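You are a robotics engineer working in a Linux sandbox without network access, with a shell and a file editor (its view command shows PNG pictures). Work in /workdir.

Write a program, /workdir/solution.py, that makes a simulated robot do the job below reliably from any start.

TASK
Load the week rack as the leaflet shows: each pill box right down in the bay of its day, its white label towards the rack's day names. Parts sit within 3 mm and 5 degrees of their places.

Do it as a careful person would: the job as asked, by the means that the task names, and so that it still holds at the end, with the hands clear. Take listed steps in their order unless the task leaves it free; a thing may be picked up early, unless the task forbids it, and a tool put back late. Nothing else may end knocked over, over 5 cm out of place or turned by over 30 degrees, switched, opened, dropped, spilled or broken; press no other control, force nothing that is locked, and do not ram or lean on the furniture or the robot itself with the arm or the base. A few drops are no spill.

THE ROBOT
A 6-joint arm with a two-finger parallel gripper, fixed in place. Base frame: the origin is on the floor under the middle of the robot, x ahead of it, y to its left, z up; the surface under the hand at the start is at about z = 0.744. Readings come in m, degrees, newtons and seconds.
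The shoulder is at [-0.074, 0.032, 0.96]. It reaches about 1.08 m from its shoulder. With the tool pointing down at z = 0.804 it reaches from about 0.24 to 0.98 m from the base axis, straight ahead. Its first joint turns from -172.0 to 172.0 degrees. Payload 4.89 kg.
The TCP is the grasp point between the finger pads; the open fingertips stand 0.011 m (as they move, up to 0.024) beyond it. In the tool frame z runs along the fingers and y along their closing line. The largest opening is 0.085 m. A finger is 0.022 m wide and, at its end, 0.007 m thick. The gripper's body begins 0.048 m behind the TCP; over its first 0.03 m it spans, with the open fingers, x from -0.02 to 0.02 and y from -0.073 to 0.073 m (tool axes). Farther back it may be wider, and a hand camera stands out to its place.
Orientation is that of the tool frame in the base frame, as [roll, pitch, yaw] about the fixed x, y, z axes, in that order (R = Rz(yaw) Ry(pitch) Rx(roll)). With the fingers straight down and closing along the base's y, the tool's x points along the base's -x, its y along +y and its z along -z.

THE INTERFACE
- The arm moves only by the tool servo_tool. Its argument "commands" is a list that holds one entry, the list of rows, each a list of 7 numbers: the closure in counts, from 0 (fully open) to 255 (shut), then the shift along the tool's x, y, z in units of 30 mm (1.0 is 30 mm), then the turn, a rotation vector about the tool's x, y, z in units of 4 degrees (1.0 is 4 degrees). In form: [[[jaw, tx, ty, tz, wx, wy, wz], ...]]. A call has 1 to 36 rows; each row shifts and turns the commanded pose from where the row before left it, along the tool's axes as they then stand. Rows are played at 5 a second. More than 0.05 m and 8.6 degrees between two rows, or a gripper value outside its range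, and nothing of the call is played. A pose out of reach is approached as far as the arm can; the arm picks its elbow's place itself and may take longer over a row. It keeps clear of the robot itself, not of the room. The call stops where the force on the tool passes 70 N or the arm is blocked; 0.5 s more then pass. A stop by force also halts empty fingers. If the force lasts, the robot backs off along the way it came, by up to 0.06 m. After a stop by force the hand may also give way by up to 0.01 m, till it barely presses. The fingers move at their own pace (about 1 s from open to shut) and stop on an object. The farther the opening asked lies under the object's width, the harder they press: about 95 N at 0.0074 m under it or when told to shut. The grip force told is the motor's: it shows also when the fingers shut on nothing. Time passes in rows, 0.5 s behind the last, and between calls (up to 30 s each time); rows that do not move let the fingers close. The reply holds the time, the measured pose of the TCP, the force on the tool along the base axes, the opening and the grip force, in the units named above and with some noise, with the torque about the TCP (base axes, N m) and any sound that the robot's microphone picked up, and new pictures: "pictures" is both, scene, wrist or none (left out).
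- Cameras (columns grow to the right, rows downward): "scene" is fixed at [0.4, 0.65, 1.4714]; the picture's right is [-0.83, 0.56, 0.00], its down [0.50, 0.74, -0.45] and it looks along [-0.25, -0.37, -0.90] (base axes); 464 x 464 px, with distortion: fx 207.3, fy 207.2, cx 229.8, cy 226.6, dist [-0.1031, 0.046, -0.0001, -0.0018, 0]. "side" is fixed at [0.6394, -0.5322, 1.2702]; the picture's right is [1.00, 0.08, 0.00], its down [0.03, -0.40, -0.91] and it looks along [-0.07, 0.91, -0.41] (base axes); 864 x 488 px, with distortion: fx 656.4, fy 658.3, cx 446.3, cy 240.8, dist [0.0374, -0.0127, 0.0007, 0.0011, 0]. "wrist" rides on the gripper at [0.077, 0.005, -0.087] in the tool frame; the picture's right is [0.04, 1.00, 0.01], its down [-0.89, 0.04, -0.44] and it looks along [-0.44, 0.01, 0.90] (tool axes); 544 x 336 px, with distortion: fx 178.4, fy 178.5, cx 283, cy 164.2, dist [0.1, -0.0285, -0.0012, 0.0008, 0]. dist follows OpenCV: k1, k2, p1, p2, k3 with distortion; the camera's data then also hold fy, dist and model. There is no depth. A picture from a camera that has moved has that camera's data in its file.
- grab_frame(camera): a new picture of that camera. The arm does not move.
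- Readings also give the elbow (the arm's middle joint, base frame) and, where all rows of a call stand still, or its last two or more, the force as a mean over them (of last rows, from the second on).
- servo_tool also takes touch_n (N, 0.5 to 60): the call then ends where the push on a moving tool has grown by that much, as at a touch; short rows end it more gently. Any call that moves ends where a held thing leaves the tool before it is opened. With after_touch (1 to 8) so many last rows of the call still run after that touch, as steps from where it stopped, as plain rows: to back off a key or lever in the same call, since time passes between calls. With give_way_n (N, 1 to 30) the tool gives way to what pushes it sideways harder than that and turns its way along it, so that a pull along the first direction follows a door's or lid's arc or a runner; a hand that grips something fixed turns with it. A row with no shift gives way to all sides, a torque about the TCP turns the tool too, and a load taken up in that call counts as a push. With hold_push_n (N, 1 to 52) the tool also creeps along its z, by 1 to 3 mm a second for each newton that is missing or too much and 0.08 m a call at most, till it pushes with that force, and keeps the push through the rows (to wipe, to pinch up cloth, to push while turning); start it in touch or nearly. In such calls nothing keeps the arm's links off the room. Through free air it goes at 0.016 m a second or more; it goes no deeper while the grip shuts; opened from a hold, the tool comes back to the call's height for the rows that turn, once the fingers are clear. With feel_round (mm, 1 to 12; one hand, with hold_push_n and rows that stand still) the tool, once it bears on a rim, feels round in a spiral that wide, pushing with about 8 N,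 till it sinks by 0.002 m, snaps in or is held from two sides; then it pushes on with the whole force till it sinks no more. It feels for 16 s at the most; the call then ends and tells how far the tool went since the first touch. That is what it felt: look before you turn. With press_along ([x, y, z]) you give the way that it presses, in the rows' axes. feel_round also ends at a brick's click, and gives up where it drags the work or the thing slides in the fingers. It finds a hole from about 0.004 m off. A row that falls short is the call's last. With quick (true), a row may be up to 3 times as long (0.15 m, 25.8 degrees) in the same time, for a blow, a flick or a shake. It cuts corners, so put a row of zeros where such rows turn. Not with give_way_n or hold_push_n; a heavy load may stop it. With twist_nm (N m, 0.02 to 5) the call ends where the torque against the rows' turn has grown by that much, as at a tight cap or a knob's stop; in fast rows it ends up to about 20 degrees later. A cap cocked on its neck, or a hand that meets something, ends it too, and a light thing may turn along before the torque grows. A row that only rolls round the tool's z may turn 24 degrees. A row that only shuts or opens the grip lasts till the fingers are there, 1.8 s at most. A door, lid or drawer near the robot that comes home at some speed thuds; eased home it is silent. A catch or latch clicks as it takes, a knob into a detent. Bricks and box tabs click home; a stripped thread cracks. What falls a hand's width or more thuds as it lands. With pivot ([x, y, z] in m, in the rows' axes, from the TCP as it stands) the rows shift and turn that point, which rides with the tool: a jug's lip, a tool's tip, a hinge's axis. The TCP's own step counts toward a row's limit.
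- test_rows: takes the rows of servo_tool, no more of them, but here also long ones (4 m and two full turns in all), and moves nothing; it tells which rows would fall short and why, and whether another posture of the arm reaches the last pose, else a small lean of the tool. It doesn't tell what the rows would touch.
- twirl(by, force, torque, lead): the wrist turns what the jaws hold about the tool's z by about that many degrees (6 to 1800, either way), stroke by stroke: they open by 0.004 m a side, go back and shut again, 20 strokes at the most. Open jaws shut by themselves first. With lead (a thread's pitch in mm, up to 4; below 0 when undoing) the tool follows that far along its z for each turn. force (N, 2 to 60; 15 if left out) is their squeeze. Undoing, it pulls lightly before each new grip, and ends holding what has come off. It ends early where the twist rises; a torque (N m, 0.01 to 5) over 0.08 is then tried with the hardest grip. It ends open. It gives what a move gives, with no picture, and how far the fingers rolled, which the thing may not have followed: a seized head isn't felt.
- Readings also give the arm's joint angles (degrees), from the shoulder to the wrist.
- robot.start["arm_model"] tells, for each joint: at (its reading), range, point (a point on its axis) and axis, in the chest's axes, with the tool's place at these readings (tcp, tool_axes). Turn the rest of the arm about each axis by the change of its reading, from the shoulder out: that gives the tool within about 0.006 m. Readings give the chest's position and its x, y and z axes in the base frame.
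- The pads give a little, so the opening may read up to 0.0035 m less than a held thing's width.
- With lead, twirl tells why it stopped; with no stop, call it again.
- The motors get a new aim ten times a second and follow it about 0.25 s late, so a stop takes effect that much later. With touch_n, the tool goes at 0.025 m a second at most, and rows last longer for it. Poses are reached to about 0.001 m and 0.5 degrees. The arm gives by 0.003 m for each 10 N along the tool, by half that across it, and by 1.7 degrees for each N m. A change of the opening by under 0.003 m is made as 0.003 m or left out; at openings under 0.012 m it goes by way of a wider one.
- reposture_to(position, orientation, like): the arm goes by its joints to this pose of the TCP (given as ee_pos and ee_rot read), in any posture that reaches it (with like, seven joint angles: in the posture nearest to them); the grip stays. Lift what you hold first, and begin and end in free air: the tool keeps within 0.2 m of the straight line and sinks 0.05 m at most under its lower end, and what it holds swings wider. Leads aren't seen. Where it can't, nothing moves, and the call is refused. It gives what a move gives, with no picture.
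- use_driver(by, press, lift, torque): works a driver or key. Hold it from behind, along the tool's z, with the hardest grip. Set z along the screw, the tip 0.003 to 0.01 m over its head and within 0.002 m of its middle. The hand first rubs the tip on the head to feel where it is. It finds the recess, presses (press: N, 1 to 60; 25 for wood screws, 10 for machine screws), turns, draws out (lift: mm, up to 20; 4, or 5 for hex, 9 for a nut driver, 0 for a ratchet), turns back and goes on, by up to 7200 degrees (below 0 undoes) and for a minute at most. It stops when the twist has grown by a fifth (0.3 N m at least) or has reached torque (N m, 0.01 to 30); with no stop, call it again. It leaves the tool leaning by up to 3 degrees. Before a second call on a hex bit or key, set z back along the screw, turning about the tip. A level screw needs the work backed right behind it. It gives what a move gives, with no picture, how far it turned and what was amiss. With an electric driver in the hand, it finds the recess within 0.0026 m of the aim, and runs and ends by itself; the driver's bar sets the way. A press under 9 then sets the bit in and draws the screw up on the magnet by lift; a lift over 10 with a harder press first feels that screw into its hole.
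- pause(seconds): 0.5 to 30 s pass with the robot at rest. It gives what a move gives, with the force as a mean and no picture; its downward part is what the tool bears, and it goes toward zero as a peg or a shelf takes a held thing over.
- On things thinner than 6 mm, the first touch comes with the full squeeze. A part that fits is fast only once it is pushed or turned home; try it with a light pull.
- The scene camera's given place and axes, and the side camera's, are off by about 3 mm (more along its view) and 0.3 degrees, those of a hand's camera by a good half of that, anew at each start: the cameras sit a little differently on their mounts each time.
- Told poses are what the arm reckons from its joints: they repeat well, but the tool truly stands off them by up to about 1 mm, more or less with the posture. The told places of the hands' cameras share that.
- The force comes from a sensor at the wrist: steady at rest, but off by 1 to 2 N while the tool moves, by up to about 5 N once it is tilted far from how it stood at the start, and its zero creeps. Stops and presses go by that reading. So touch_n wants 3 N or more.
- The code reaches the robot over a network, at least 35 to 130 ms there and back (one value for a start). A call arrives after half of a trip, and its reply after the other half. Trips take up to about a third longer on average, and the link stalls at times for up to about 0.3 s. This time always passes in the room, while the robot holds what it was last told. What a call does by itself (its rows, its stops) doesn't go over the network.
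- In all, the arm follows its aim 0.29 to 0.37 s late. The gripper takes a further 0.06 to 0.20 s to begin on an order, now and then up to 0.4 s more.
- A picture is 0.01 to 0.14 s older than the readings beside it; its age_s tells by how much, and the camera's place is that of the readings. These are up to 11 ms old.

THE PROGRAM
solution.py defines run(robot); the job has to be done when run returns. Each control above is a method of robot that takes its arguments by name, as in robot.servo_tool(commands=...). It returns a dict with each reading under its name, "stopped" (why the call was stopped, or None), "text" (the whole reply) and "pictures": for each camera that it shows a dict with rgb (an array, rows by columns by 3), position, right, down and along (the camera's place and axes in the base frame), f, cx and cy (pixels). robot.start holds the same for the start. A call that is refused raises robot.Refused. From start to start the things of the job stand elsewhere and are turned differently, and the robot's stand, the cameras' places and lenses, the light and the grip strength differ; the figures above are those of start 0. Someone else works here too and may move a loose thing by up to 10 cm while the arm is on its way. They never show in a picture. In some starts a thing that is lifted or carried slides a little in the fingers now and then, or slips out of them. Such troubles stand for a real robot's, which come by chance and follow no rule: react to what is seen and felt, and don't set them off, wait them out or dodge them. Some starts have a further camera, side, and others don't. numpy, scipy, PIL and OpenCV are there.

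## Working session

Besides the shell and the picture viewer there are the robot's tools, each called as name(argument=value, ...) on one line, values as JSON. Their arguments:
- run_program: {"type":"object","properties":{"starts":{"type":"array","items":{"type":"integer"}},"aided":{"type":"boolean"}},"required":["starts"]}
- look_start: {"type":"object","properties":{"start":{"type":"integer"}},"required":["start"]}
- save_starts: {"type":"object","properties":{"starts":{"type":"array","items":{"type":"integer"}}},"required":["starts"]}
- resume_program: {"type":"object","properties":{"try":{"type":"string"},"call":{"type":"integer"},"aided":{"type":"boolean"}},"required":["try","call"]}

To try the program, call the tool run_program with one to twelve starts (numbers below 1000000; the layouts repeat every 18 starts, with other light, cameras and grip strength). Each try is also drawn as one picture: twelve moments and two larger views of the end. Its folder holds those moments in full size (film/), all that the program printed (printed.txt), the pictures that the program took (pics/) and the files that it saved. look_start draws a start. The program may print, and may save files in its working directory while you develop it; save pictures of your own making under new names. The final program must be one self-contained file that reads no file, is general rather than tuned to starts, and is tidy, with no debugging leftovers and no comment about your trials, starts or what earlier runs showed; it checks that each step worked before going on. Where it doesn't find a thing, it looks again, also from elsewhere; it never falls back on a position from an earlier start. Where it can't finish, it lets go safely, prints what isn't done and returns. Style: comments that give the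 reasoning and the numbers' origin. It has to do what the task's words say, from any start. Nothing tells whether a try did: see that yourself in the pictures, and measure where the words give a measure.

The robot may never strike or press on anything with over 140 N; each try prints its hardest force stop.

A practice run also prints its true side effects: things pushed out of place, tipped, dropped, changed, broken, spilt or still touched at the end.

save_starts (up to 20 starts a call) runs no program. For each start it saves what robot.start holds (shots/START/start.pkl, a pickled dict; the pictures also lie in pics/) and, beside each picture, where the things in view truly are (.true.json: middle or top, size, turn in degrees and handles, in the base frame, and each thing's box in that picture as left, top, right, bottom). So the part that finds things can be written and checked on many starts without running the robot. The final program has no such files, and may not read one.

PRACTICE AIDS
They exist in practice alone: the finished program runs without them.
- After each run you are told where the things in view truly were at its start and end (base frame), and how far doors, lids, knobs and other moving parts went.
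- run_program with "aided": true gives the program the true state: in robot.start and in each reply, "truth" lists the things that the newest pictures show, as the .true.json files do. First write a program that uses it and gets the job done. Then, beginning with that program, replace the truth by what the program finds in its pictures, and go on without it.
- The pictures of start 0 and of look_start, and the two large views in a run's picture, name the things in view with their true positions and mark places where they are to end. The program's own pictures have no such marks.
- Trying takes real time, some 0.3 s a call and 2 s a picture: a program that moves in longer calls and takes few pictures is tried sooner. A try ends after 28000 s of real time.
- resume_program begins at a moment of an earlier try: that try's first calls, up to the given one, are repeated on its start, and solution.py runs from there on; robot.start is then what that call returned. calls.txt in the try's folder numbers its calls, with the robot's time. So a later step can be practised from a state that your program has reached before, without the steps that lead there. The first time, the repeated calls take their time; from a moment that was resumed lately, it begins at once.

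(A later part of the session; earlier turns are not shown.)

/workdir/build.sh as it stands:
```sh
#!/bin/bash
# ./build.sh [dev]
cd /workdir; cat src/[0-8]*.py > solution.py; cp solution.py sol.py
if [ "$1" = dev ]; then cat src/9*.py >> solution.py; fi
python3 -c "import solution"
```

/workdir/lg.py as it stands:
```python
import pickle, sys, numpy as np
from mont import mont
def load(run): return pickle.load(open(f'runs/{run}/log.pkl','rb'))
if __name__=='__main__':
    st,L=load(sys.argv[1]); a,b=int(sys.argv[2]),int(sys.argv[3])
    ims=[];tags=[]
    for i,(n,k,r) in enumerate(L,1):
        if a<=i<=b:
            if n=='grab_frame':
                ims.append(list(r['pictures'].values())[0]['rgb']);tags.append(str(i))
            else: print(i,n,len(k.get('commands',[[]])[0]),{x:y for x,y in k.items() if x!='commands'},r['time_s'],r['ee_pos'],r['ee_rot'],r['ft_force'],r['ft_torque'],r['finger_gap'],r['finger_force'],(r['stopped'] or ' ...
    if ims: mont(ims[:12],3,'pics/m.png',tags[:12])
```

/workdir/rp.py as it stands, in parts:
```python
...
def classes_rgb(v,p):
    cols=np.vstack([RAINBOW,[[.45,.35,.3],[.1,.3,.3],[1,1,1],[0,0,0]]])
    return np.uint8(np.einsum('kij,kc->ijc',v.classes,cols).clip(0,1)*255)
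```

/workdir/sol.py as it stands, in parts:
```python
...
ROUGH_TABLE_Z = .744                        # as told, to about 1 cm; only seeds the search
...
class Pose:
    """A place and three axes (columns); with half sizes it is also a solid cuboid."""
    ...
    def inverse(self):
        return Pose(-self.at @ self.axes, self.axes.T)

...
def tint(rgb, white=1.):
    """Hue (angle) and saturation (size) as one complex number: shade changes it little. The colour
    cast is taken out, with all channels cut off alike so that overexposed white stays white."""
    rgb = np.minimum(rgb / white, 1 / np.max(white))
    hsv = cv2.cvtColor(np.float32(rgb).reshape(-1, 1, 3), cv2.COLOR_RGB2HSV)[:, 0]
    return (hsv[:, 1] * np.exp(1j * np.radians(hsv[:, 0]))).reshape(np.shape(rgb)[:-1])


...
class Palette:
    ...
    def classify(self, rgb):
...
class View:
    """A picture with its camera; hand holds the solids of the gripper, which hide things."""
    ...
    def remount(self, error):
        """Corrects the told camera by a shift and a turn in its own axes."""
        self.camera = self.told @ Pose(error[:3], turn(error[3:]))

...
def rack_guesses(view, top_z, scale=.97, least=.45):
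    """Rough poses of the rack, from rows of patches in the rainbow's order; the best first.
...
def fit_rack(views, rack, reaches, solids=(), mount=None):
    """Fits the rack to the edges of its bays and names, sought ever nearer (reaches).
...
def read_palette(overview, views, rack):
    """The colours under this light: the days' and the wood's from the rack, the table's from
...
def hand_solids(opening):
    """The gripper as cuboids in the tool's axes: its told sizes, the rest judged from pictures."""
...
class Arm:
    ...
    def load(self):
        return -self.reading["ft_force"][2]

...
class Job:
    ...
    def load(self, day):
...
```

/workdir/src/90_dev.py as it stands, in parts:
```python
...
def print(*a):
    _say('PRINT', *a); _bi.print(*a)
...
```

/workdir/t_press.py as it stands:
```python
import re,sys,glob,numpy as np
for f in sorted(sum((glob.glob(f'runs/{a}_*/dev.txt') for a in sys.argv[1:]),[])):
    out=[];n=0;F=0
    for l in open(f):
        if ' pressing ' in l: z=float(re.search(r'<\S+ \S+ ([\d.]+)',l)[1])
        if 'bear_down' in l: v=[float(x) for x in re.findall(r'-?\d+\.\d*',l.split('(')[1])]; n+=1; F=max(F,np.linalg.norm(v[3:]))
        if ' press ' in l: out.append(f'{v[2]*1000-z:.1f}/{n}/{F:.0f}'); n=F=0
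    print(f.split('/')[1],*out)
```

run_program(starts=[112,113,114,115,116,117,118,119,120,121,122,123])

```text
start 112: the program ran to its end; ended at 466 s after 232 calls; force stops 1, the hardest at 70 N; side effects: none; picture: runs/022_start112/film.png
truly, at the start (base frame, m): week rack middle [0.339, 0.719, 0.762], turned -178.0 degrees; monday pill box middle [0.781, 0.457, 0.78], turned 119.0 degrees; tuesday pill box middle [0.669, 0.418, 0.78], turned 172.0 degrees; wednesday pill box middle [0.176, 0.854, 0.78], turned 150.0 degrees; thursday pill box middle [0.515, 0.595, 0.775], turned 24.0 degrees; friday pill box middle [0.087, 0.779, 0.78], turned -31.0 degrees; saturday pill box middle [0.046, 0.824, 0.78], turned 67.0 degrees; sunday pill box middle [0.018, 0.96, 0.775], turned 122.0 degrees
truly, at the end (base frame, m): week rack middle [0.339, 0.72, 0.762], turned -178.0 degrees; monday pill box middle [0.427, 0.709, 0.784], turned -178.0 degrees; tuesday pill box middle [0.398, 0.708, 0.784], turned -178.0 degrees; wednesday pill box middle [0.369, 0.708, 0.784], turned -178.0 degrees; thursday pill box middle [0.34, 0.707, 0.784], turned -178.0 degrees; friday pill box middle [0.311, 0.706, 0.784], turned -177.0 degrees; saturday pill box middle [0.281, 0.705, 0.784], turned -178.0 degrees; sunday pill box middle [0.251, 0.703, 0.784], turned -178.0 degrees; pill box tray middle [0.089, 0.836, 0.753], turned -39.0 degrees; pill rack leaflet middle [0.48, 0.958, 0.88], turned -31.0 degrees
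All seven boxes are right down in their bays.

start 113: the program ran to its end; ended at 429 s after 211 calls; force stops 0; side effects: none; picture: runs/022_start113/film.png
truly, at the start (base frame, m): week rack middle [0.55, 0.608, 0.748], turned -21.0 degrees; monday pill box middle [0.702, 0.334, 0.766], turned -27.0 degrees; tuesday pill box middle [0.272, 0.807, 0.766], turned -21.0 degrees; wednesday pill box middle [0.414, 0.764, 0.761], turned -69.0 degrees; thursday pill box middle [0.668, 0.508, 0.761], turned 143.0 degrees; friday pill box middle [0.307, 0.92, 0.766], turned 135.0 degrees; saturday pill box middle [0.218, 0.859, 0.766], turned 73.0 degrees; sunday pill box middle [0.796, 0.353, 0.766], turned -90.0 degrees
truly, at the end (base frame, m): week rack middle [0.55, 0.608, 0.748], turned -21.0 degrees; monday pill box middle [0.471, 0.653, 0.77], turned -22.0 degrees; tuesday pill box middle [0.499, 0.643, 0.77], turned -21.0 degrees; wednesday pill box middle [0.527, 0.631, 0.77], turned -21.0 degrees; thursday pill box middle [0.555, 0.621, 0.77], turned -22.0 degrees; friday pill box middle [0.583, 0.61, 0.77], turned -22.0 degrees; saturday pill box middle [0.611, 0.599, 0.77], turned -21.0 degrees; sunday pill box middle [0.639, 0.588, 0.77], turned -21.0 degrees; chemist tray middle [0.737, 0.346, 0.738], turned -66.0 degrees; pill rack leaflet middle [0.739, 0.809, 0.865], turned -47.0 degrees
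All seven boxes are right down in their bays.

start 114: the program ran to its end; ended at 385 s after 204 calls; force stops 0; side effects: none; picture: runs/022_start114/film.png
truly, at the start (base frame, m): week rack middle [0.502, 0.484, 0.748], turned -52.0 degrees; monday pill box middle [0.829, 0.216, 0.762], turned 7.0 degrees; tuesday pill box middle [0.278, 0.877, 0.762], turned 138.0 degrees; wednesday pill box middle [0.348, 0.708, 0.767], turned -10.0 degrees; thursday pill box middle [0.72, 0.308, 0.767], turned -159.0 degrees; friday pill box middle [0.292, 0.651, 0.767], turned 171.0 degrees; saturday pill box middle [0.759, 0.424, 0.767], turned -32.0 degrees; sunday pill box middle [0.33, 0.796, 0.767], turned 31.0 degrees; chemist tray middle [0.732, 0.359, 0.739], turned -38.0 degrees
truly, at the end (base frame, m): week rack middle [0.502, 0.485, 0.748], turned -52.0 degrees; monday pill box middle [0.458, 0.563, 0.77], turned -52.0 degrees; tuesday pill box middle [0.476, 0.54, 0.77], turned -52.0 degrees; wednesday pill box middle [0.495, 0.517, 0.77], turned -52.0 degrees; thursday pill box middle [0.513, 0.493, 0.77], turned -52.0 degrees; friday pill box middle [0.531, 0.47, 0.77], turned -52.0 degrees; saturday pill box middle [0.549, 0.446, 0.77], turned -52.0 degrees; sunday pill box middle [0.568, 0.423, 0.77], turned -52.0 degrees; chemist tray middle [0.732, 0.359, 0.739], turned -38.0 degrees; pill box tray middle [0.306, 0.717, 0.739], turned -58.0 degrees
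All seven boxes are right down in their bays.

start 115: the program ran to its end; ended at 448 s after 233 calls; force stops 0; side effects: none; picture: runs/022_start115/film.png
truly, at the start (base frame, m): week rack middle [0.44, 0.716, 0.748], turned -128.0 degrees; monday pill box middle [0.875, 0.486, 0.761], turned 44.0 degrees; tuesday pill box middle [0.203, 0.797, 0.766], turned -139.0 degrees; wednesday pill box middle [0.363, 0.813, 0.761], turned -58.0 degrees; thursday pill box middle [0.156, 0.86, 0.766], turned -115.0 degrees; friday pill box middle [0.692, 0.537, 0.766], turned -101.0 degrees; saturday pill box middle [0.671, 0.436, 0.766], turned 8.0 degrees; sunday pill box middle [0.179, 0.961, 0.766], turned -151.0 degrees; pill box tray middle [0.19, 0.862, 0.739], turned -36.0 degrees
truly, at the end (base frame, m): week rack middle [0.439, 0.715, 0.748], turned -128.0 degrees; monday pill box middle [0.502, 0.775, 0.769], turned -128.0 degrees; tuesday pill box middle [0.485, 0.753, 0.769], turned -128.0 degrees; wednesday pill box middle [0.467, 0.73, 0.769], turned -128.0 degrees; thursday pill box middle [0.449, 0.707, 0.769], turned -128.0 degrees; friday pill box middle [0.432, 0.685, 0.769], turned -128.0 degrees; saturday pill box middle [0.414, 0.662, 0.769], turned -128.0 degrees; sunday pill box middle [0.396, 0.64, 0.769], turned -128.0 degrees; pill rack leaflet middle [0.665, 0.851, 0.866], turned -45.0 degrees; pill box tray middle [0.19, 0.862, 0.739], turned -36.0 degrees; chemist tray middle [0.699, 0.47, 0.739], turned -31.0 degrees
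All seven boxes are right down in their bays.

start 116: the program ran to its end; ended at 504 s after 244 calls; force stops 0; side effects: none; picture: runs/022_start116/film.png
truly, at the start (base frame, m): week rack middle [0.451, 0.632, 0.746], turned 9.0 degrees; monday pill box middle [0.297, 0.963, 0.764], turned -121.0 degrees; tuesday pill box middle [0.797, 0.432, 0.764], turned 170.0 degrees; wednesday pill box middle [0.189, 0.874, 0.764], turned 78.0 degrees; thursday pill box middle [0.658, 0.653, 0.759], turned 175.0 degrees; friday pill box middle [0.252, 0.854, 0.764], turned -133.0 degrees; saturday pill box middle [0.757, 0.514, 0.764], turned 44.0 degrees; sunday pill box middle [0.236, 0.973, 0.764], turned 143.0 degrees
truly, at the end (base frame, m): week rack middle [0.451, 0.632, 0.746], turned 9.0 degrees; monday pill box middle [0.364, 0.632, 0.767], turned 9.0 degrees; tuesday pill box middle [0.392, 0.637, 0.767], turned 8.0 degrees; wednesday pill box middle [0.421, 0.641, 0.767], turned 9.0 degrees; thursday pill box middle [0.449, 0.646, 0.767], turned 9.0 degrees; friday pill box middle [0.478, 0.65, 0.767], turned 9.0 degrees; saturday pill box middle [0.507, 0.655, 0.767], turned 9.0 degrees; sunday pill box middle [0.535, 0.659, 0.767], turned 9.0 degrees
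All seven boxes are right down in their bays.

start 117: the program ran to its end; ended at 400 s after 200 calls; force stops 0; side effects: none; picture: runs/022_start117/film.png
truly, at the start (base frame, m): week rack middle [0.575, 0.443, 0.764], turned 54.0 degrees; monday pill box middle [0.372, 0.867, 0.783], turned 36.0 degrees; tuesday pill box middle [0.746, 0.221, 0.783], turned 53.0 degrees; wednesday pill box middle [0.51, 0.692, 0.777], turned -159.0 degrees; thursday pill box middle [0.733, 0.408, 0.777], turned -175.0 degrees; friday pill box middle [0.323, 0.837, 0.783], turned -60.0 degrees; saturday pill box middle [0.848, 0.321, 0.783], turned 21.0 degrees; sunday pill box middle [0.427, 0.794, 0.783], turned 162.0 degrees
truly, at the end (base frame, m): week rack middle [0.575, 0.443, 0.764], turned 54.0 degrees; monday pill box middle [0.511, 0.377, 0.786], turned 54.0 degrees; tuesday pill box middle [0.529, 0.402, 0.786], turned 55.0 degrees; wednesday pill box middle [0.546, 0.426, 0.786], turned 55.0 degrees; thursday pill box middle [0.564, 0.451, 0.786], turned 55.0 degrees; friday pill box middle [0.582, 0.476, 0.786], turned 55.0 degrees; saturday pill box middle [0.599, 0.5, 0.786], turned 55.0 degrees; sunday pill box middle [0.617, 0.526, 0.786], turned 54.0 degrees; chemist tray middle [0.809, 0.24, 0.755], turned -56.0 degrees
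All seven boxes are right down in their bays.

start 118: the program ran to its end; ended at 427 s after 211 calls; force stops 0; side effects: none; picture: runs/022_start118/film.png
truly, at the start (base frame, m): week rack middle [0.503, 0.664, 0.758], turned -166.0 degrees; monday pill box middle [0.892, 0.367, 0.772], turned -63.0 degrees; tuesday pill box middle [0.31, 0.847, 0.777], turned 43.0 degrees; wednesday pill box middle [0.298, 0.771, 0.777], turned 49.0 degrees; thursday pill box middle [0.227, 0.842, 0.777], turned 178.0 degrees; friday pill box middle [0.318, 0.689, 0.772], turned 85.0 degrees; saturday pill box middle [0.653, 0.47, 0.777], turned -156.0 degrees; sunday pill box middle [0.765, 0.492, 0.777], turned -123.0 degrees; chemist tray middle [0.699, 0.469, 0.75], turned -52.0 degrees
truly, at the end (base frame, m): week rack middle [0.503, 0.664, 0.758], turned -166.0 degrees; monday pill box middle [0.591, 0.672, 0.78], turned -165.0 degrees; tuesday pill box middle [0.563, 0.665, 0.78], turned -165.0 degrees; wednesday pill box middle [0.534, 0.658, 0.78], turned -166.0 degrees; thursday pill box middle [0.506, 0.651, 0.78], turned -166.0 degrees; friday pill box middle [0.478, 0.644, 0.78], turned -167.0 degrees; saturday pill box middle [0.449, 0.637, 0.78], turned -166.0 degrees; sunday pill box middle [0.421, 0.63, 0.78], turned -166.0 degrees; chemist tray middle [0.699, 0.469, 0.75], turned -52.0 degrees; pill box tray middle [0.262, 0.82, 0.75], turned -89.0 degrees; pill rack leaflet middle [0.743, 0.781, 0.876], turned -51.0 degrees
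All seven boxes are right down in their bays.

start 119: the program ran to its end; ended at 878 s after 383 calls; force stops 0; side effects: none; picture: runs/022_start119/film.png
truly, at the start (base frame, m): week rack middle [0.643, 0.578, 0.764], turned 39.0 degrees; monday pill box middle [0.428, 0.805, 0.783], turned 64.0 degrees; tuesday pill box middle [0.852, 0.207, 0.783], turned -124.0 degrees; wednesday pill box middle [0.498, 0.754, 0.783], turned -102.0 degrees; thursday pill box middle [0.783, 0.276, 0.783], turned -118.0 degrees; friday pill box middle [0.532, 0.657, 0.778], turned -75.0 degrees; saturday pill box middle [0.74, 0.236, 0.783], turned -59.0 degrees; sunday pill box middle [0.515, 0.81, 0.783], turned -34.0 degrees
truly, at the end (base frame, m): week rack middle [0.643, 0.578, 0.764], turned 39.0 degrees; monday pill box middle [0.562, 0.531, 0.787], turned 39.0 degrees; tuesday pill box middle [0.586, 0.551, 0.787], turned 39.0 degrees; wednesday pill box middle [0.61, 0.57, 0.787], turned 39.0 degrees; thursday pill box middle [0.634, 0.589, 0.787], turned 39.0 degrees; friday pill box middle [0.658, 0.609, 0.787], turned 40.0 degrees; saturday pill box middle [0.682, 0.628, 0.787], turned 39.0 degrees; sunday pill box middle [0.706, 0.647, 0.787], turned 39.0 degrees; pill box tray middle [0.45, 0.78, 0.755], turned -66.0 degrees; pill rack leaflet middle [0.879, 0.686, 0.881], turned -58.0 degrees; chemist tray middle [0.806, 0.236, 0.755], turned -69.0 degrees
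Tuesday's box: it slipped out of the fingers
Tuesday's box: it slipped out of the fingers
Tuesday's box: it slipped out of the fingers
Tuesday's box: it slipped out of the fingers
Friday's box: it slipped out of the fingers
All seven boxes are right down in their bays.

start 120: the program ran to its end; ended at 418 s after 221 calls; force stops 0; side effects: none; picture: runs/022_start120/film.png
truly, at the start (base frame, m): week rack middle [0.544, 0.614, 0.755], turned -26.0 degrees; monday pill box middle [0.909, 0.346, 0.769], turned 57.0 degrees; tuesday pill box middle [0.339, 0.842, 0.774], turned -76.0 degrees; wednesday pill box middle [0.49, 0.798, 0.769], turned 95.0 degrees; thursday pill box middle [0.456, 0.886, 0.774], turned 109.0 degrees; friday pill box middle [0.441, 0.747, 0.769], turned 118.0 degrees; saturday pill box middle [0.787, 0.483, 0.774], turned -173.0 degrees; sunday pill box middle [0.71, 0.379, 0.774], turned 55.0 degrees; chemist tray middle [0.723, 0.424, 0.746], turned -71.0 degrees
truly, at the end (base frame, m): week rack middle [0.545, 0.614, 0.755], turned -26.0 degrees; monday pill box middle [0.469, 0.667, 0.778], turned -26.0 degrees; tuesday pill box middle [0.496, 0.653, 0.778], turned -26.0 degrees; wednesday pill box middle [0.524, 0.64, 0.778], turned -26.0 degrees; thursday pill box middle [0.551, 0.627, 0.778], turned -26.0 degrees; friday pill box middle [0.578, 0.614, 0.778], turned -27.0 degrees; saturday pill box middle [0.605, 0.6, 0.778], turned -26.0 degrees; sunday pill box middle [0.632, 0.587, 0.778], turned -26.0 degrees; chemist tray middle [0.723, 0.424, 0.746], turned -71.0 degrees; pill rack leaflet middle [0.8, 0.755, 0.872], turned -54.0 degrees
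All seven boxes are right down in their bays.

start 121: the program ran to its end; ended at 455 s after 228 calls; force stops 0; side effects: none; picture: runs/022_start121/film.png
truly, at the start (base frame, m): week rack middle [0.495, 0.675, 0.765], turned -107.0 degrees; monday pill box middle [0.799, 0.523, 0.784], turned -171.0 degrees; tuesday pill box middle [0.66, 0.494, 0.784], turned -80.0 degrees; wednesday pill box middle [0.417, 0.893, 0.778], turned 54.0 degrees; thursday pill box middle [0.206, 0.891, 0.784], turned 102.0 degrees; friday pill box middle [0.346, 0.818, 0.778], turned 57.0 degrees; saturday pill box middle [0.744, 0.572, 0.784], turned -161.0 degrees; sunday pill box middle [0.252, 0.995, 0.784], turned 177.0 degrees
truly, at the end (base frame, m): week rack middle [0.495, 0.675, 0.765], turned -107.0 degrees; monday pill box middle [0.534, 0.759, 0.787], turned -107.0 degrees; tuesday pill box middle [0.526, 0.73, 0.787], turned -107.0 degrees; wednesday pill box middle [0.517, 0.701, 0.787], turned -107.0 degrees; thursday pill box middle [0.509, 0.672, 0.787], turned -106.0 degrees; friday pill box middle [0.5, 0.643, 0.787], turned -106.0 degrees; saturday pill box middle [0.491, 0.614, 0.787], turned -107.0 degrees; sunday pill box middle [0.483, 0.584, 0.787], turned -106.0 degrees; chemist tray middle [0.709, 0.533, 0.756], turned -78.0 degrees; pill rack leaflet middle [0.744, 0.851, 0.882], turned -40.0 degrees
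All seven boxes are right down in their bays.

start 122: the program ran to its end; ended at 426 s after 211 calls; force stops 0; side effects: none; picture: runs/022_start122/film.png
truly, at the start (base frame, m): week rack middle [0.404, 0.636, 0.764], turned -6.0 degrees; monday pill box middle [0.759, 0.508, 0.778], turned -126.0 degrees; tuesday pill box middle [0.238, 0.829, 0.783], turned -157.0 degrees; wednesday pill box middle [0.304, 0.875, 0.783], turned 127.0 degrees; thursday pill box middle [0.617, 0.583, 0.778], turned -119.0 degrees; friday pill box middle [0.187, 0.876, 0.783], turned -70.0 degrees; saturday pill box middle [0.578, 0.396, 0.783], turned -78.0 degrees; sunday pill box middle [0.267, 0.959, 0.783], turned -2.0 degrees
truly, at the end (base frame, m): week rack middle [0.404, 0.636, 0.764], turned -6.0 degrees; monday pill box middle [0.315, 0.66, 0.787], turned -7.0 degrees; tuesday pill box middle [0.345, 0.657, 0.787], turned -6.0 degrees; wednesday pill box middle [0.376, 0.654, 0.787], turned -7.0 degrees; thursday pill box middle [0.406, 0.65, 0.787], turned -7.0 degrees; friday pill box middle [0.436, 0.647, 0.787], turned -7.0 degrees; saturday pill box middle [0.467, 0.644, 0.787], turned -7.0 degrees; sunday pill box middle [0.497, 0.641, 0.787], turned -7.0 degrees; chemist tray middle [0.626, 0.392, 0.755], turned -41.0 degrees; pill rack leaflet middle [0.648, 0.798, 0.881], turned -27.0 degrees; pill box tray middle [0.266, 0.885, 0.755], turned -62.0 degrees
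All seven boxes are right down in their bays.

start 123: the program ran to its end; ended at 477 s after 247 calls; force stops 0; side effects: none; picture: runs/022_start123/film.png
truly, at the start (base frame, m): week rack middle [0.507, 0.517, 0.762], turned -53.0 degrees; monday pill box middle [0.743, 0.359, 0.781], turned 137.0 degrees; tuesday pill box middle [0.662, 0.281, 0.781], turned -95.0 degrees; wednesday pill box middle [0.346, 0.659, 0.781], turned 178.0 degrees; thursday pill box middle [0.263, 0.7, 0.781], turned -110.0 degrees; friday pill box middle [0.373, 0.724, 0.781], turned 179.0 degrees; saturday pill box middle [0.688, 0.392, 0.781], turned 163.0 degrees; sunday pill box middle [0.345, 0.925, 0.776], turned -124.0 degrees; chemist tray middle [0.7, 0.348, 0.753], turned -52.0 degrees
truly, at the end (base frame, m): week rack middle [0.507, 0.517, 0.762], turned -53.0 degrees; monday pill box middle [0.465, 0.597, 0.785], turned -53.0 degrees; tuesday pill box middle [0.482, 0.573, 0.785], turned -53.0 degrees; wednesday pill box middle [0.501, 0.549, 0.785], turned -52.0 degrees; thursday pill box middle [0.519, 0.525, 0.785], turned -53.0 degrees; friday pill box middle [0.537, 0.501, 0.785], turned -54.0 degrees; saturday pill box middle [0.555, 0.477, 0.785], turned -54.0 degrees; sunday pill box middle [0.573, 0.453, 0.785], turned -53.0 degrees; chemist tray middle [0.7, 0.348, 0.753], turned -52.0 degrees; pill box tray middle [0.305, 0.712, 0.753], turned -32.0 degrees; pill rack leaflet middle [0.732, 0.697, 0.879], turned -45.0 degrees
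Wednesday's box: it does not show in the fingers as expected
Wednesday's box: it does not show in the fingers as expected
Wednesday's box: it does not show in the fingers as expected
All seven boxes are right down in their bays.
```

```bash
cd /workdir && cat > mont.py <<'E'
import glob,cv2,numpy as np,sys
fs=[f for f in sorted(glob.glob(f'runs/{sys.argv[1]}/pics/*_wrist.png')) if int(sys.argv[2])<=int(f.split('/')[-1][:3])<=int(sys.argv[3])]
ims=[]
for f in fs[:24]:
    im=cv2.resize(cv2.imread(f),(400,247),interpolation=cv2.INTER_AREA); cv2.putText(im,f.split('/')[-1][:3],(3,16),0,.6,(0,255,255),2); ims.append(im)
while len(ims)%4: ims.append(ims[0]*0)
cv2.imwrite('pics/m.png',np.vstack([np.hstack(ims[i:i+4]) for i in range(0,len(ims),4)]))
E
python3 mont.py 022_start123 85 175; grep -i -n "stop\|force" runs/022_start112/calls.txt | head; ./build.sh dev
```

```text
(no output)
```

View /workdir/pics/m.png

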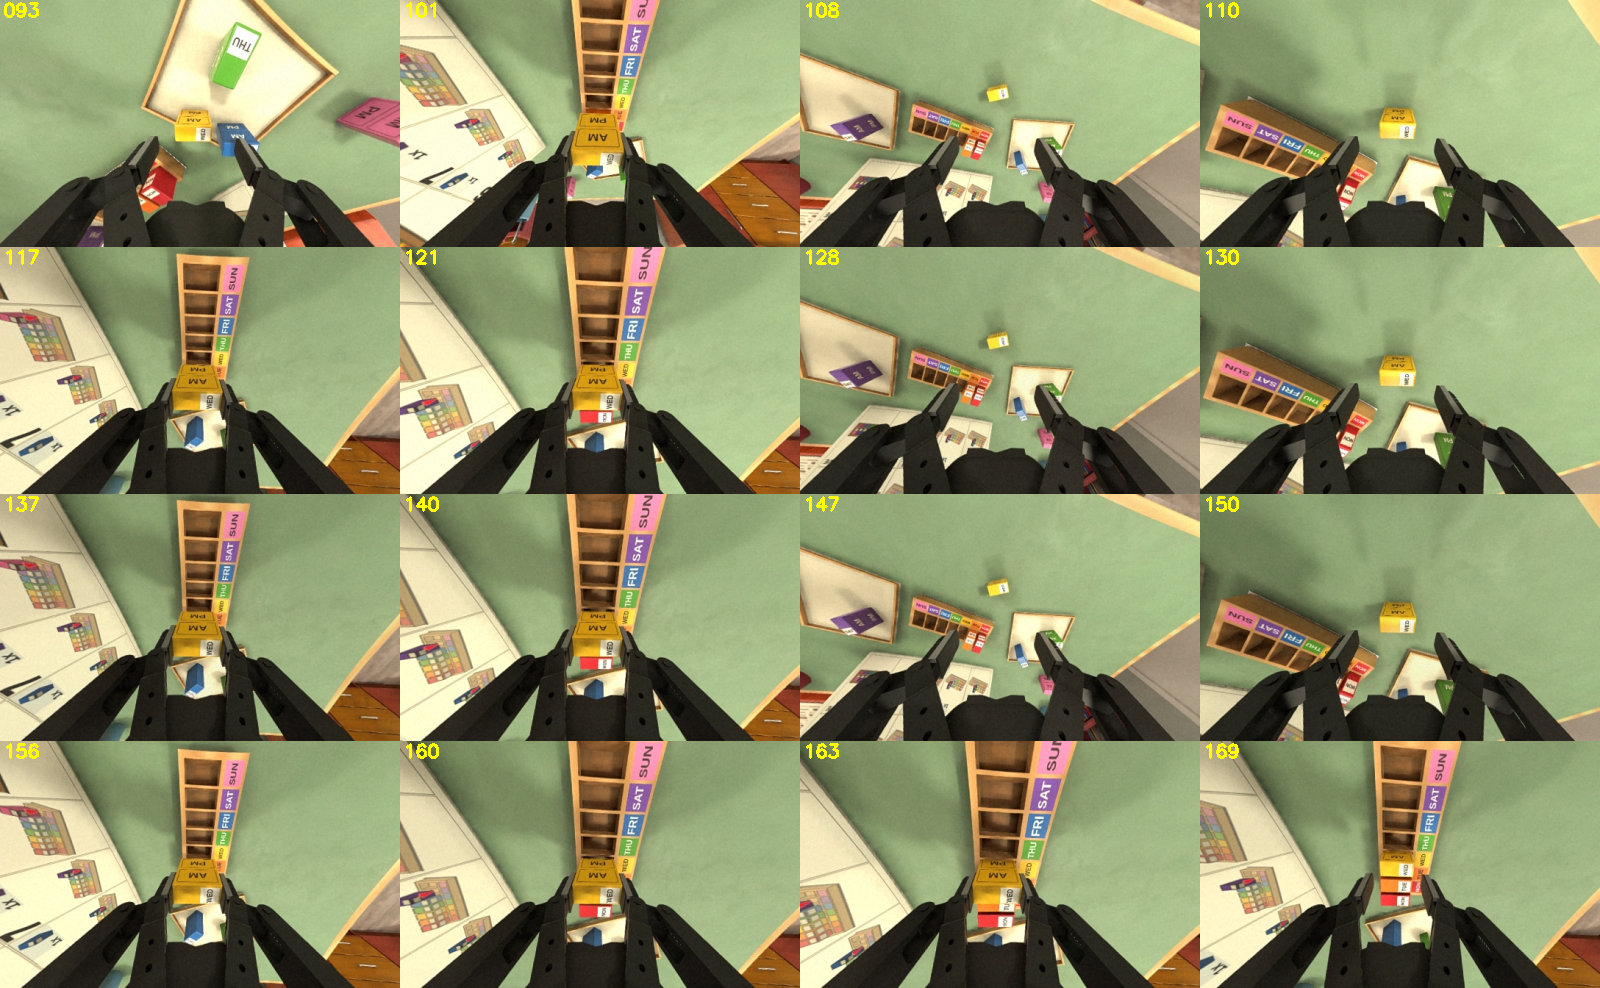

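run_program(starts=[112,123], aided=true)

```text
start 112: the program ran to its end; ended at 716 s after 311 calls; force stops 0; side effects: none; picture: runs/023_start112/film.png
truly, at the start (base frame, m): week rack middle [0.339, 0.719, 0.762], turned -178.0 degrees; monday pill box middle [0.781, 0.457, 0.78], turned 119.0 degrees; tuesday pill box middle [0.669, 0.418, 0.78], turned 172.0 degrees; wednesday pill box middle [0.176, 0.854, 0.78], turned 150.0 degrees; thursday pill box middle [0.515, 0.595, 0.775], turned 24.0 degrees; friday pill box middle [0.087, 0.779, 0.78], turned -31.0 degrees; saturday pill box middle [0.046, 0.824, 0.78], turned 67.0 degrees; sunday pill box middle [0.018, 0.96, 0.775], turned 122.0 degrees
truly, at the end (base frame, m): week rack middle [0.339, 0.719, 0.762], turned -178.0 degrees; monday pill box middle [0.427, 0.71, 0.784], turned -178.0 degrees; tuesday pill box middle [0.398, 0.709, 0.784], turned -177.0 degrees; wednesday pill box middle [0.369, 0.708, 0.784], turned -177.0 degrees; thursday pill box middle [0.34, 0.706, 0.784], turned -178.0 degrees; friday pill box middle [0.311, 0.705, 0.784], turned -178.0 degrees; saturday pill box middle [0.281, 0.704, 0.784], turned -177.0 degrees; sunday pill box middle [0.252, 0.703, 0.784], turned -178.0 degrees; pill box tray middle [0.089, 0.836, 0.753], turned -39.0 degrees; pill rack leaflet middle [0.48, 0.958, 0.88], turned -31.0 degrees
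Tuesday's box: it slipped out of the fingers
Tuesday's box: it slipped out of the fingers
Sunday's box: it slipped out of the fingers
All seven boxes are right down in their bays.

start 123: the simulator could not run this start; take another
```

```bash
cd /workdir && awk '{printf "%s:%.1f%s ", $1, $2-p, ($4=="grab_frame"?"G\n":""); p=$2}' runs/022_start112/calls.txt | awk 'NF>7'; grep -A12 "press 0" runs/023_start112/dev.txt | head -0; python3 t_press.py 023; ls runs | tail -3; ls runs/022_start123/pics | grep wrist.png | head -14 | tr '\n' ' '
```

```text
 41:2.1 42:2.2 43:3.9 44:1.7 45:1.4 46:2.6 47:3.6 48:0.2G
 66:2.2 67:2.3 68:3.8 69:1.6 70:1.6 71:1.5 72:1.4 73:1.4 74:1.5 75:2.0 76:2.6 77:3.3 78:0.1G
 96:1.8 97:2.3 98:3.9 99:1.6 100:1.4 101:2.6 102:8.3 103:0.2G
 122:1.7 123:2.2 124:3.4 125:1.8 126:1.8 127:1.4 128:1.4 129:1.4 130:1.8 131:2.5 132:5.6 133:0.2G
 151:1.7 152:2.2 153:3.4 154:1.6 155:1.6 156:1.5 157:1.4 158:1.4 159:1.3 160:1.8 161:2.6 162:4.9 163:4.4 164:0.1G
 183:1.8 184:2.2 185:3.5 186:1.6 187:1.6 188:1.7 189:1.6 190:1.2 191:1.2 192:1.9 193:2.4 194:5.3 195:0.1G
 213:1.8 214:2.2 215:3.5 216:1.6 217:1.6 218:1.6 219:1.6 220:1.6 221:1.5 222:1.4 223:1.2 224:1.4 225:1.4 226:1.5 227:2.0 228:2.6 229:5.2 230:5.3 231:0.1G
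023_start112 1.0/1/20 0.9/6/52 0.9/1/20 1.3/5/50 0.6/6/57 1.3/4/52 0.3/5/52
023_start123 1.0/1/22 1.0/1/22
022_start123
023_start112
023_start123
000_wrist.png 002_wrist.png 004_wrist.png 007_wrist.png 010_wrist.png 013_wrist.png 017_wrist.png 020_wrist.png 022_wrist.png 025_wrist.png 027_wrist.png 030_wrist.png 038_wrist.png 041_wrist.png 
```

save_starts(starts=[123])

```text
shots/123: start.pkl, pics/000_scene.true.json, pics/000_wrist.true.json, pics/000_side.true.json
```

```bash
cd /workdir && tail -8 runs/023_start123/dev.txt | cut -c1-200; ls runs/023_start123; cat > off.py <<'E'
"""rebuild calibration and views from an unlogged run's pictures"""
import json,glob,cv2,pickle,numpy as np
from sol import *
from rp import classes_rgb
def pic(run,k):
    d=json.load(open(f'runs/{run}/pics/{k:03d}_wrist.json')); d['rgb']=cv2.imread(f'runs/{run}/pics/{k:03d}_wrist.png')[:,:,::-1]; return d
class Off:
    def __init__(s,run,start):
        s.run=run; st=pickle.load(open(f'shots/{start}/start.pkl','rb'))
        tool=Pose(st['ee_pos'],Rotation.from_euler('xyz',st['ee_rot'],True).as_matrix())
        s.c2t=View(pic(run,0)).told.inverse()@tool
        ks=[int(f.split('/')[-1][:3]) for f in sorted(glob.glob(f'runs/{run}/pics/*_wrist.png'))]
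        s.mount=np.zeros(6); s.pal=None
        ov=s.view(ks[2]); vs=[s.view(k) for k in ks[3:8]]
        g=rack_guesses(ov,ROUGH_TABLE_Z+.032)[0]
        r=max((fit_rack(vs[:1],x,(.011,.007,.004,.002)) for x in rack_guesses(vs[0],g.at[2]+g.half[2])),key=lambda f:f[1])[0]
        s.rack,sh,s.mount=fit_rack(vs,r,(.009,.005,.003,.002),mount=np.zeros(6)); s.pal=read_palette(ov,vs[1:],s.rack); s.vs=vs
    def view(s,k,gap=.085):
        d=pic(s.run,k); s.tool=View(d).told@s.c2t
        v=View(d,[s.tool@x for x in hand_solids(gap) if x.at[2]>-.07]); v.remount(s.mount)
        if s.pal: v.classes=s.pal.classify(v.rgb)
        return v
if __name__=='__main__':
    np.set_printoptions(precision=2,suppress=True)
    o=Off('022_start123',123); print(o.pal.white,o.pal.colours[:3],o.pal.colours[7]); t=tint(o.pal.colours,o.pal.white); print(np.degrees(np.angle(t)),abs(t))
    ims=[]
    for k in (101,121,140):
        v=o.view(k,.049); ims.append(np.vstack([np.uint8(v.rgb*255)[130:260,200:340],classes_rgb(v,0)[130:260,200:340]]))
        c=np.median(v.rgb[180:192,242:252].reshape(-1,3),0); t=tint(c,o.pal.white); print(c,np.degrees(np.angle(t)),abs(t))
    cv2.imwrite('pics/m.png',cv2.resize(np.hstack(ims)[:,:,::-1],None,fx=3,fy=3,interpolation=cv2.INTER_NEAREST))
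E
python3 off.py; cat > solution.py <<'E'
def run(robot):
    print(robot.start['ee_pos'], robot.start['ft_force'], robot.start['stopped'])
E
```

```text
[371] spot 3 -> () (12, Found(<493.6 340.6 772.5|0.0 0.0 -180.0> ov0.80 ed0.84 lb1.00))
[371] choose_grip 3 True -> (<493.6 340.6 796.3|-180.0 0.0 -180.0>, 0.0488, 0.0668) 
[373] check_rack -> False (2, (<332.8 448.7 756.4|0.0 0.0 -93.8>, 0.6129, []))
[373] spot 2 -> ([0.3738 0.4303 0.777 ]) (12, Found(<374.5 434.0 777.4|0.0 0.0 -151.0> ov0.56 ed0.33 lb0.00))
[373] refit 5 -> False (13, Found(<691.2 393.3 779.3|0.0 0.0 -17.2> ov0.66 ed1.00 lb0.00))
[373] spot 5 -> ([0.6762 0.3925 0.777 ]) (12, Found(<694.5 393.8 777.1|0.0 0.0 -17.1> ov0.68 ed1.00 lb0.00))
[373] refit 3 -> True (1, Found(<494.0 340.1 774.0|0.0 0.0 -179.3> ov0.90 ed1.00 lb1.00))
[373] choose_grip 3 True -> (<494.0 340.1 797.9|180.0 0.0 -179.3>, 0.0488, 0.0668) 
dev.txt
pics
printed.txt
solution.pyTraceback (most recent call last):
  File "/workdir/off.py", line 4, in <module>
    from rp import classes_rgb
  File "/workdir/rp.py", line 4, in <module>
    from lg import load
  File "/workdir/lg.py", line 2, in <module>
    from mont import mont
  File "/workdir/mont.py", line 2, in <module>
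    fs=[f for f in sorted(glob.glob(f'runs/{sys.argv[1]}/pics/*_wrist.png')) if int(sys.argv[2])<=int(f.split('/')[-1][:3])<=int(sys.argv[3])]
                                            ~~~~~~~~^^^
IndexError: list index out of range
```

View /workdir/pics/m.png

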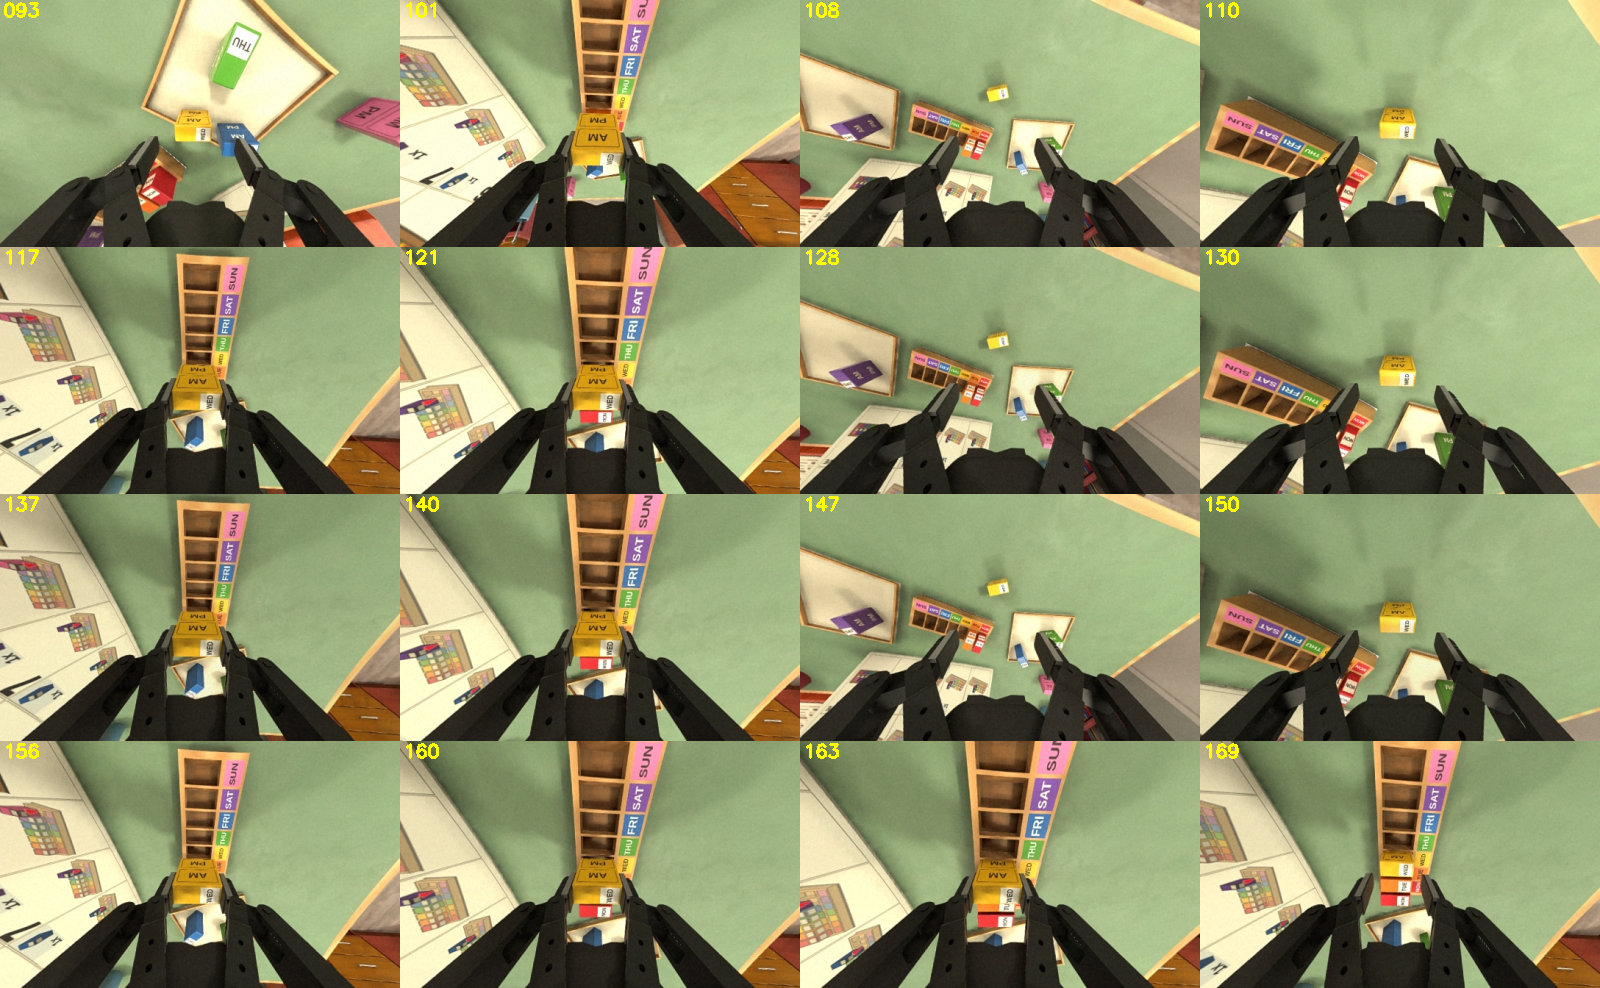

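resume_program(try="022_start112", call=218)

```text
start 112: the program ran to its end; ended at 433 s after 0 calls; force stops 1, the hardest at 70 N; side effects: the hand isn't clear of pr sunday; picture: runs/025_start112/film.png
truly, at the start (base frame, m): week rack middle [0.339, 0.719, 0.762], turned -178.0 degrees; monday pill box middle [0.781, 0.457, 0.78], turned 119.0 degrees; tuesday pill box middle [0.669, 0.418, 0.78], turned 172.0 degrees; wednesday pill box middle [0.176, 0.854, 0.78], turned 150.0 degrees; thursday pill box middle [0.515, 0.595, 0.775], turned 24.0 degrees; friday pill box middle [0.087, 0.779, 0.78], turned -31.0 degrees; saturday pill box middle [0.046, 0.824, 0.78], turned 67.0 degrees; sunday pill box middle [0.018, 0.96, 0.775], turned 122.0 degrees
truly, at the end (base frame, m): week rack middle [0.339, 0.719, 0.762], turned -178.0 degrees; monday pill box middle [0.427, 0.71, 0.784], turned -177.0 degrees; tuesday pill box middle [0.398, 0.708, 0.784], turned -177.0 degrees; wednesday pill box middle [0.369, 0.707, 0.784], turned -177.0 degrees; thursday pill box middle [0.34, 0.706, 0.784], turned -177.0 degrees; friday pill box middle [0.311, 0.705, 0.784], turned -177.0 degrees; saturday pill box middle [0.281, 0.704, 0.784], turned -178.0 degrees; sunday pill box middle [0.251, 0.703, 0.802], turned -176.0 degrees; pill box tray middle [0.089, 0.836, 0.753], turned -39.0 degrees; pill rack leaflet middle [0.48, 0.958, 0.88], turned -31.0 degrees
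[0.2541, 0.7044, 0.8568] [-1.3, -0.4, 7.4] stopped in row 4: the force on the tool passed its limit at 70 N (the readings are from after the stop); the commanded pose is now the measured one
```

```bash
cd /workdir && ./build.sh && md5sum solution.py final_v2.py && wc -l src/*.py && cat lg.py && ls runs | tail -30
```

```text
c15e3c61fcb6b676b16fe1905841653d  solution.py
c15e3c61fcb6b676b16fe1905841653d  final_v2.py
  132 src/10_head.py
  625 src/20_vision.py
  213 src/30_arm.py
  724 src/40_job.py
   65 src/90_dev.py
 1759 total
import pickle, sys, numpy as np
from mont import mont
def load(run): return pickle.load(open(f'runs/{run}/log.pkl','rb'))
if __name__=='__main__':
    st,L=load(sys.argv[1]); a,b=int(sys.argv[2]),int(sys.argv[3])
    ims=[];tags=[]
    for i,(n,k,r) in enumerate(L,1):
        if a<=i<=b:
            if n=='grab_frame':
                ims.append(list(r['pictures'].values())[0]['rgb']);tags.append(str(i))
            else: print(i,n,len(k.get('commands',[[]])[0]),{x:y for x,y in k.items() if x!='commands'},r['time_s'],r['ee_pos'],r['ee_rot'],r['ft_force'],r['ft_torque'],r['finger_gap'],r['finger_force'],(r['stopped'] or '')[:30])
    if ims: mont(ims[:12],3,'pics/m.png',tags[:12])
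016_start105
016_start106
016_start107
016_start108
016_start109
016_start110
016_start111
017_start105
018_start101
019_start105
020_start101
021_start100
021_start101
021_start105
021_start110
022_start112
022_start113
022_start114
022_start115
022_start116
022_start117
022_start118
022_start119
022_start120
022_start121
022_start122
022_start123
023_start112
023_start123
025_start112
```

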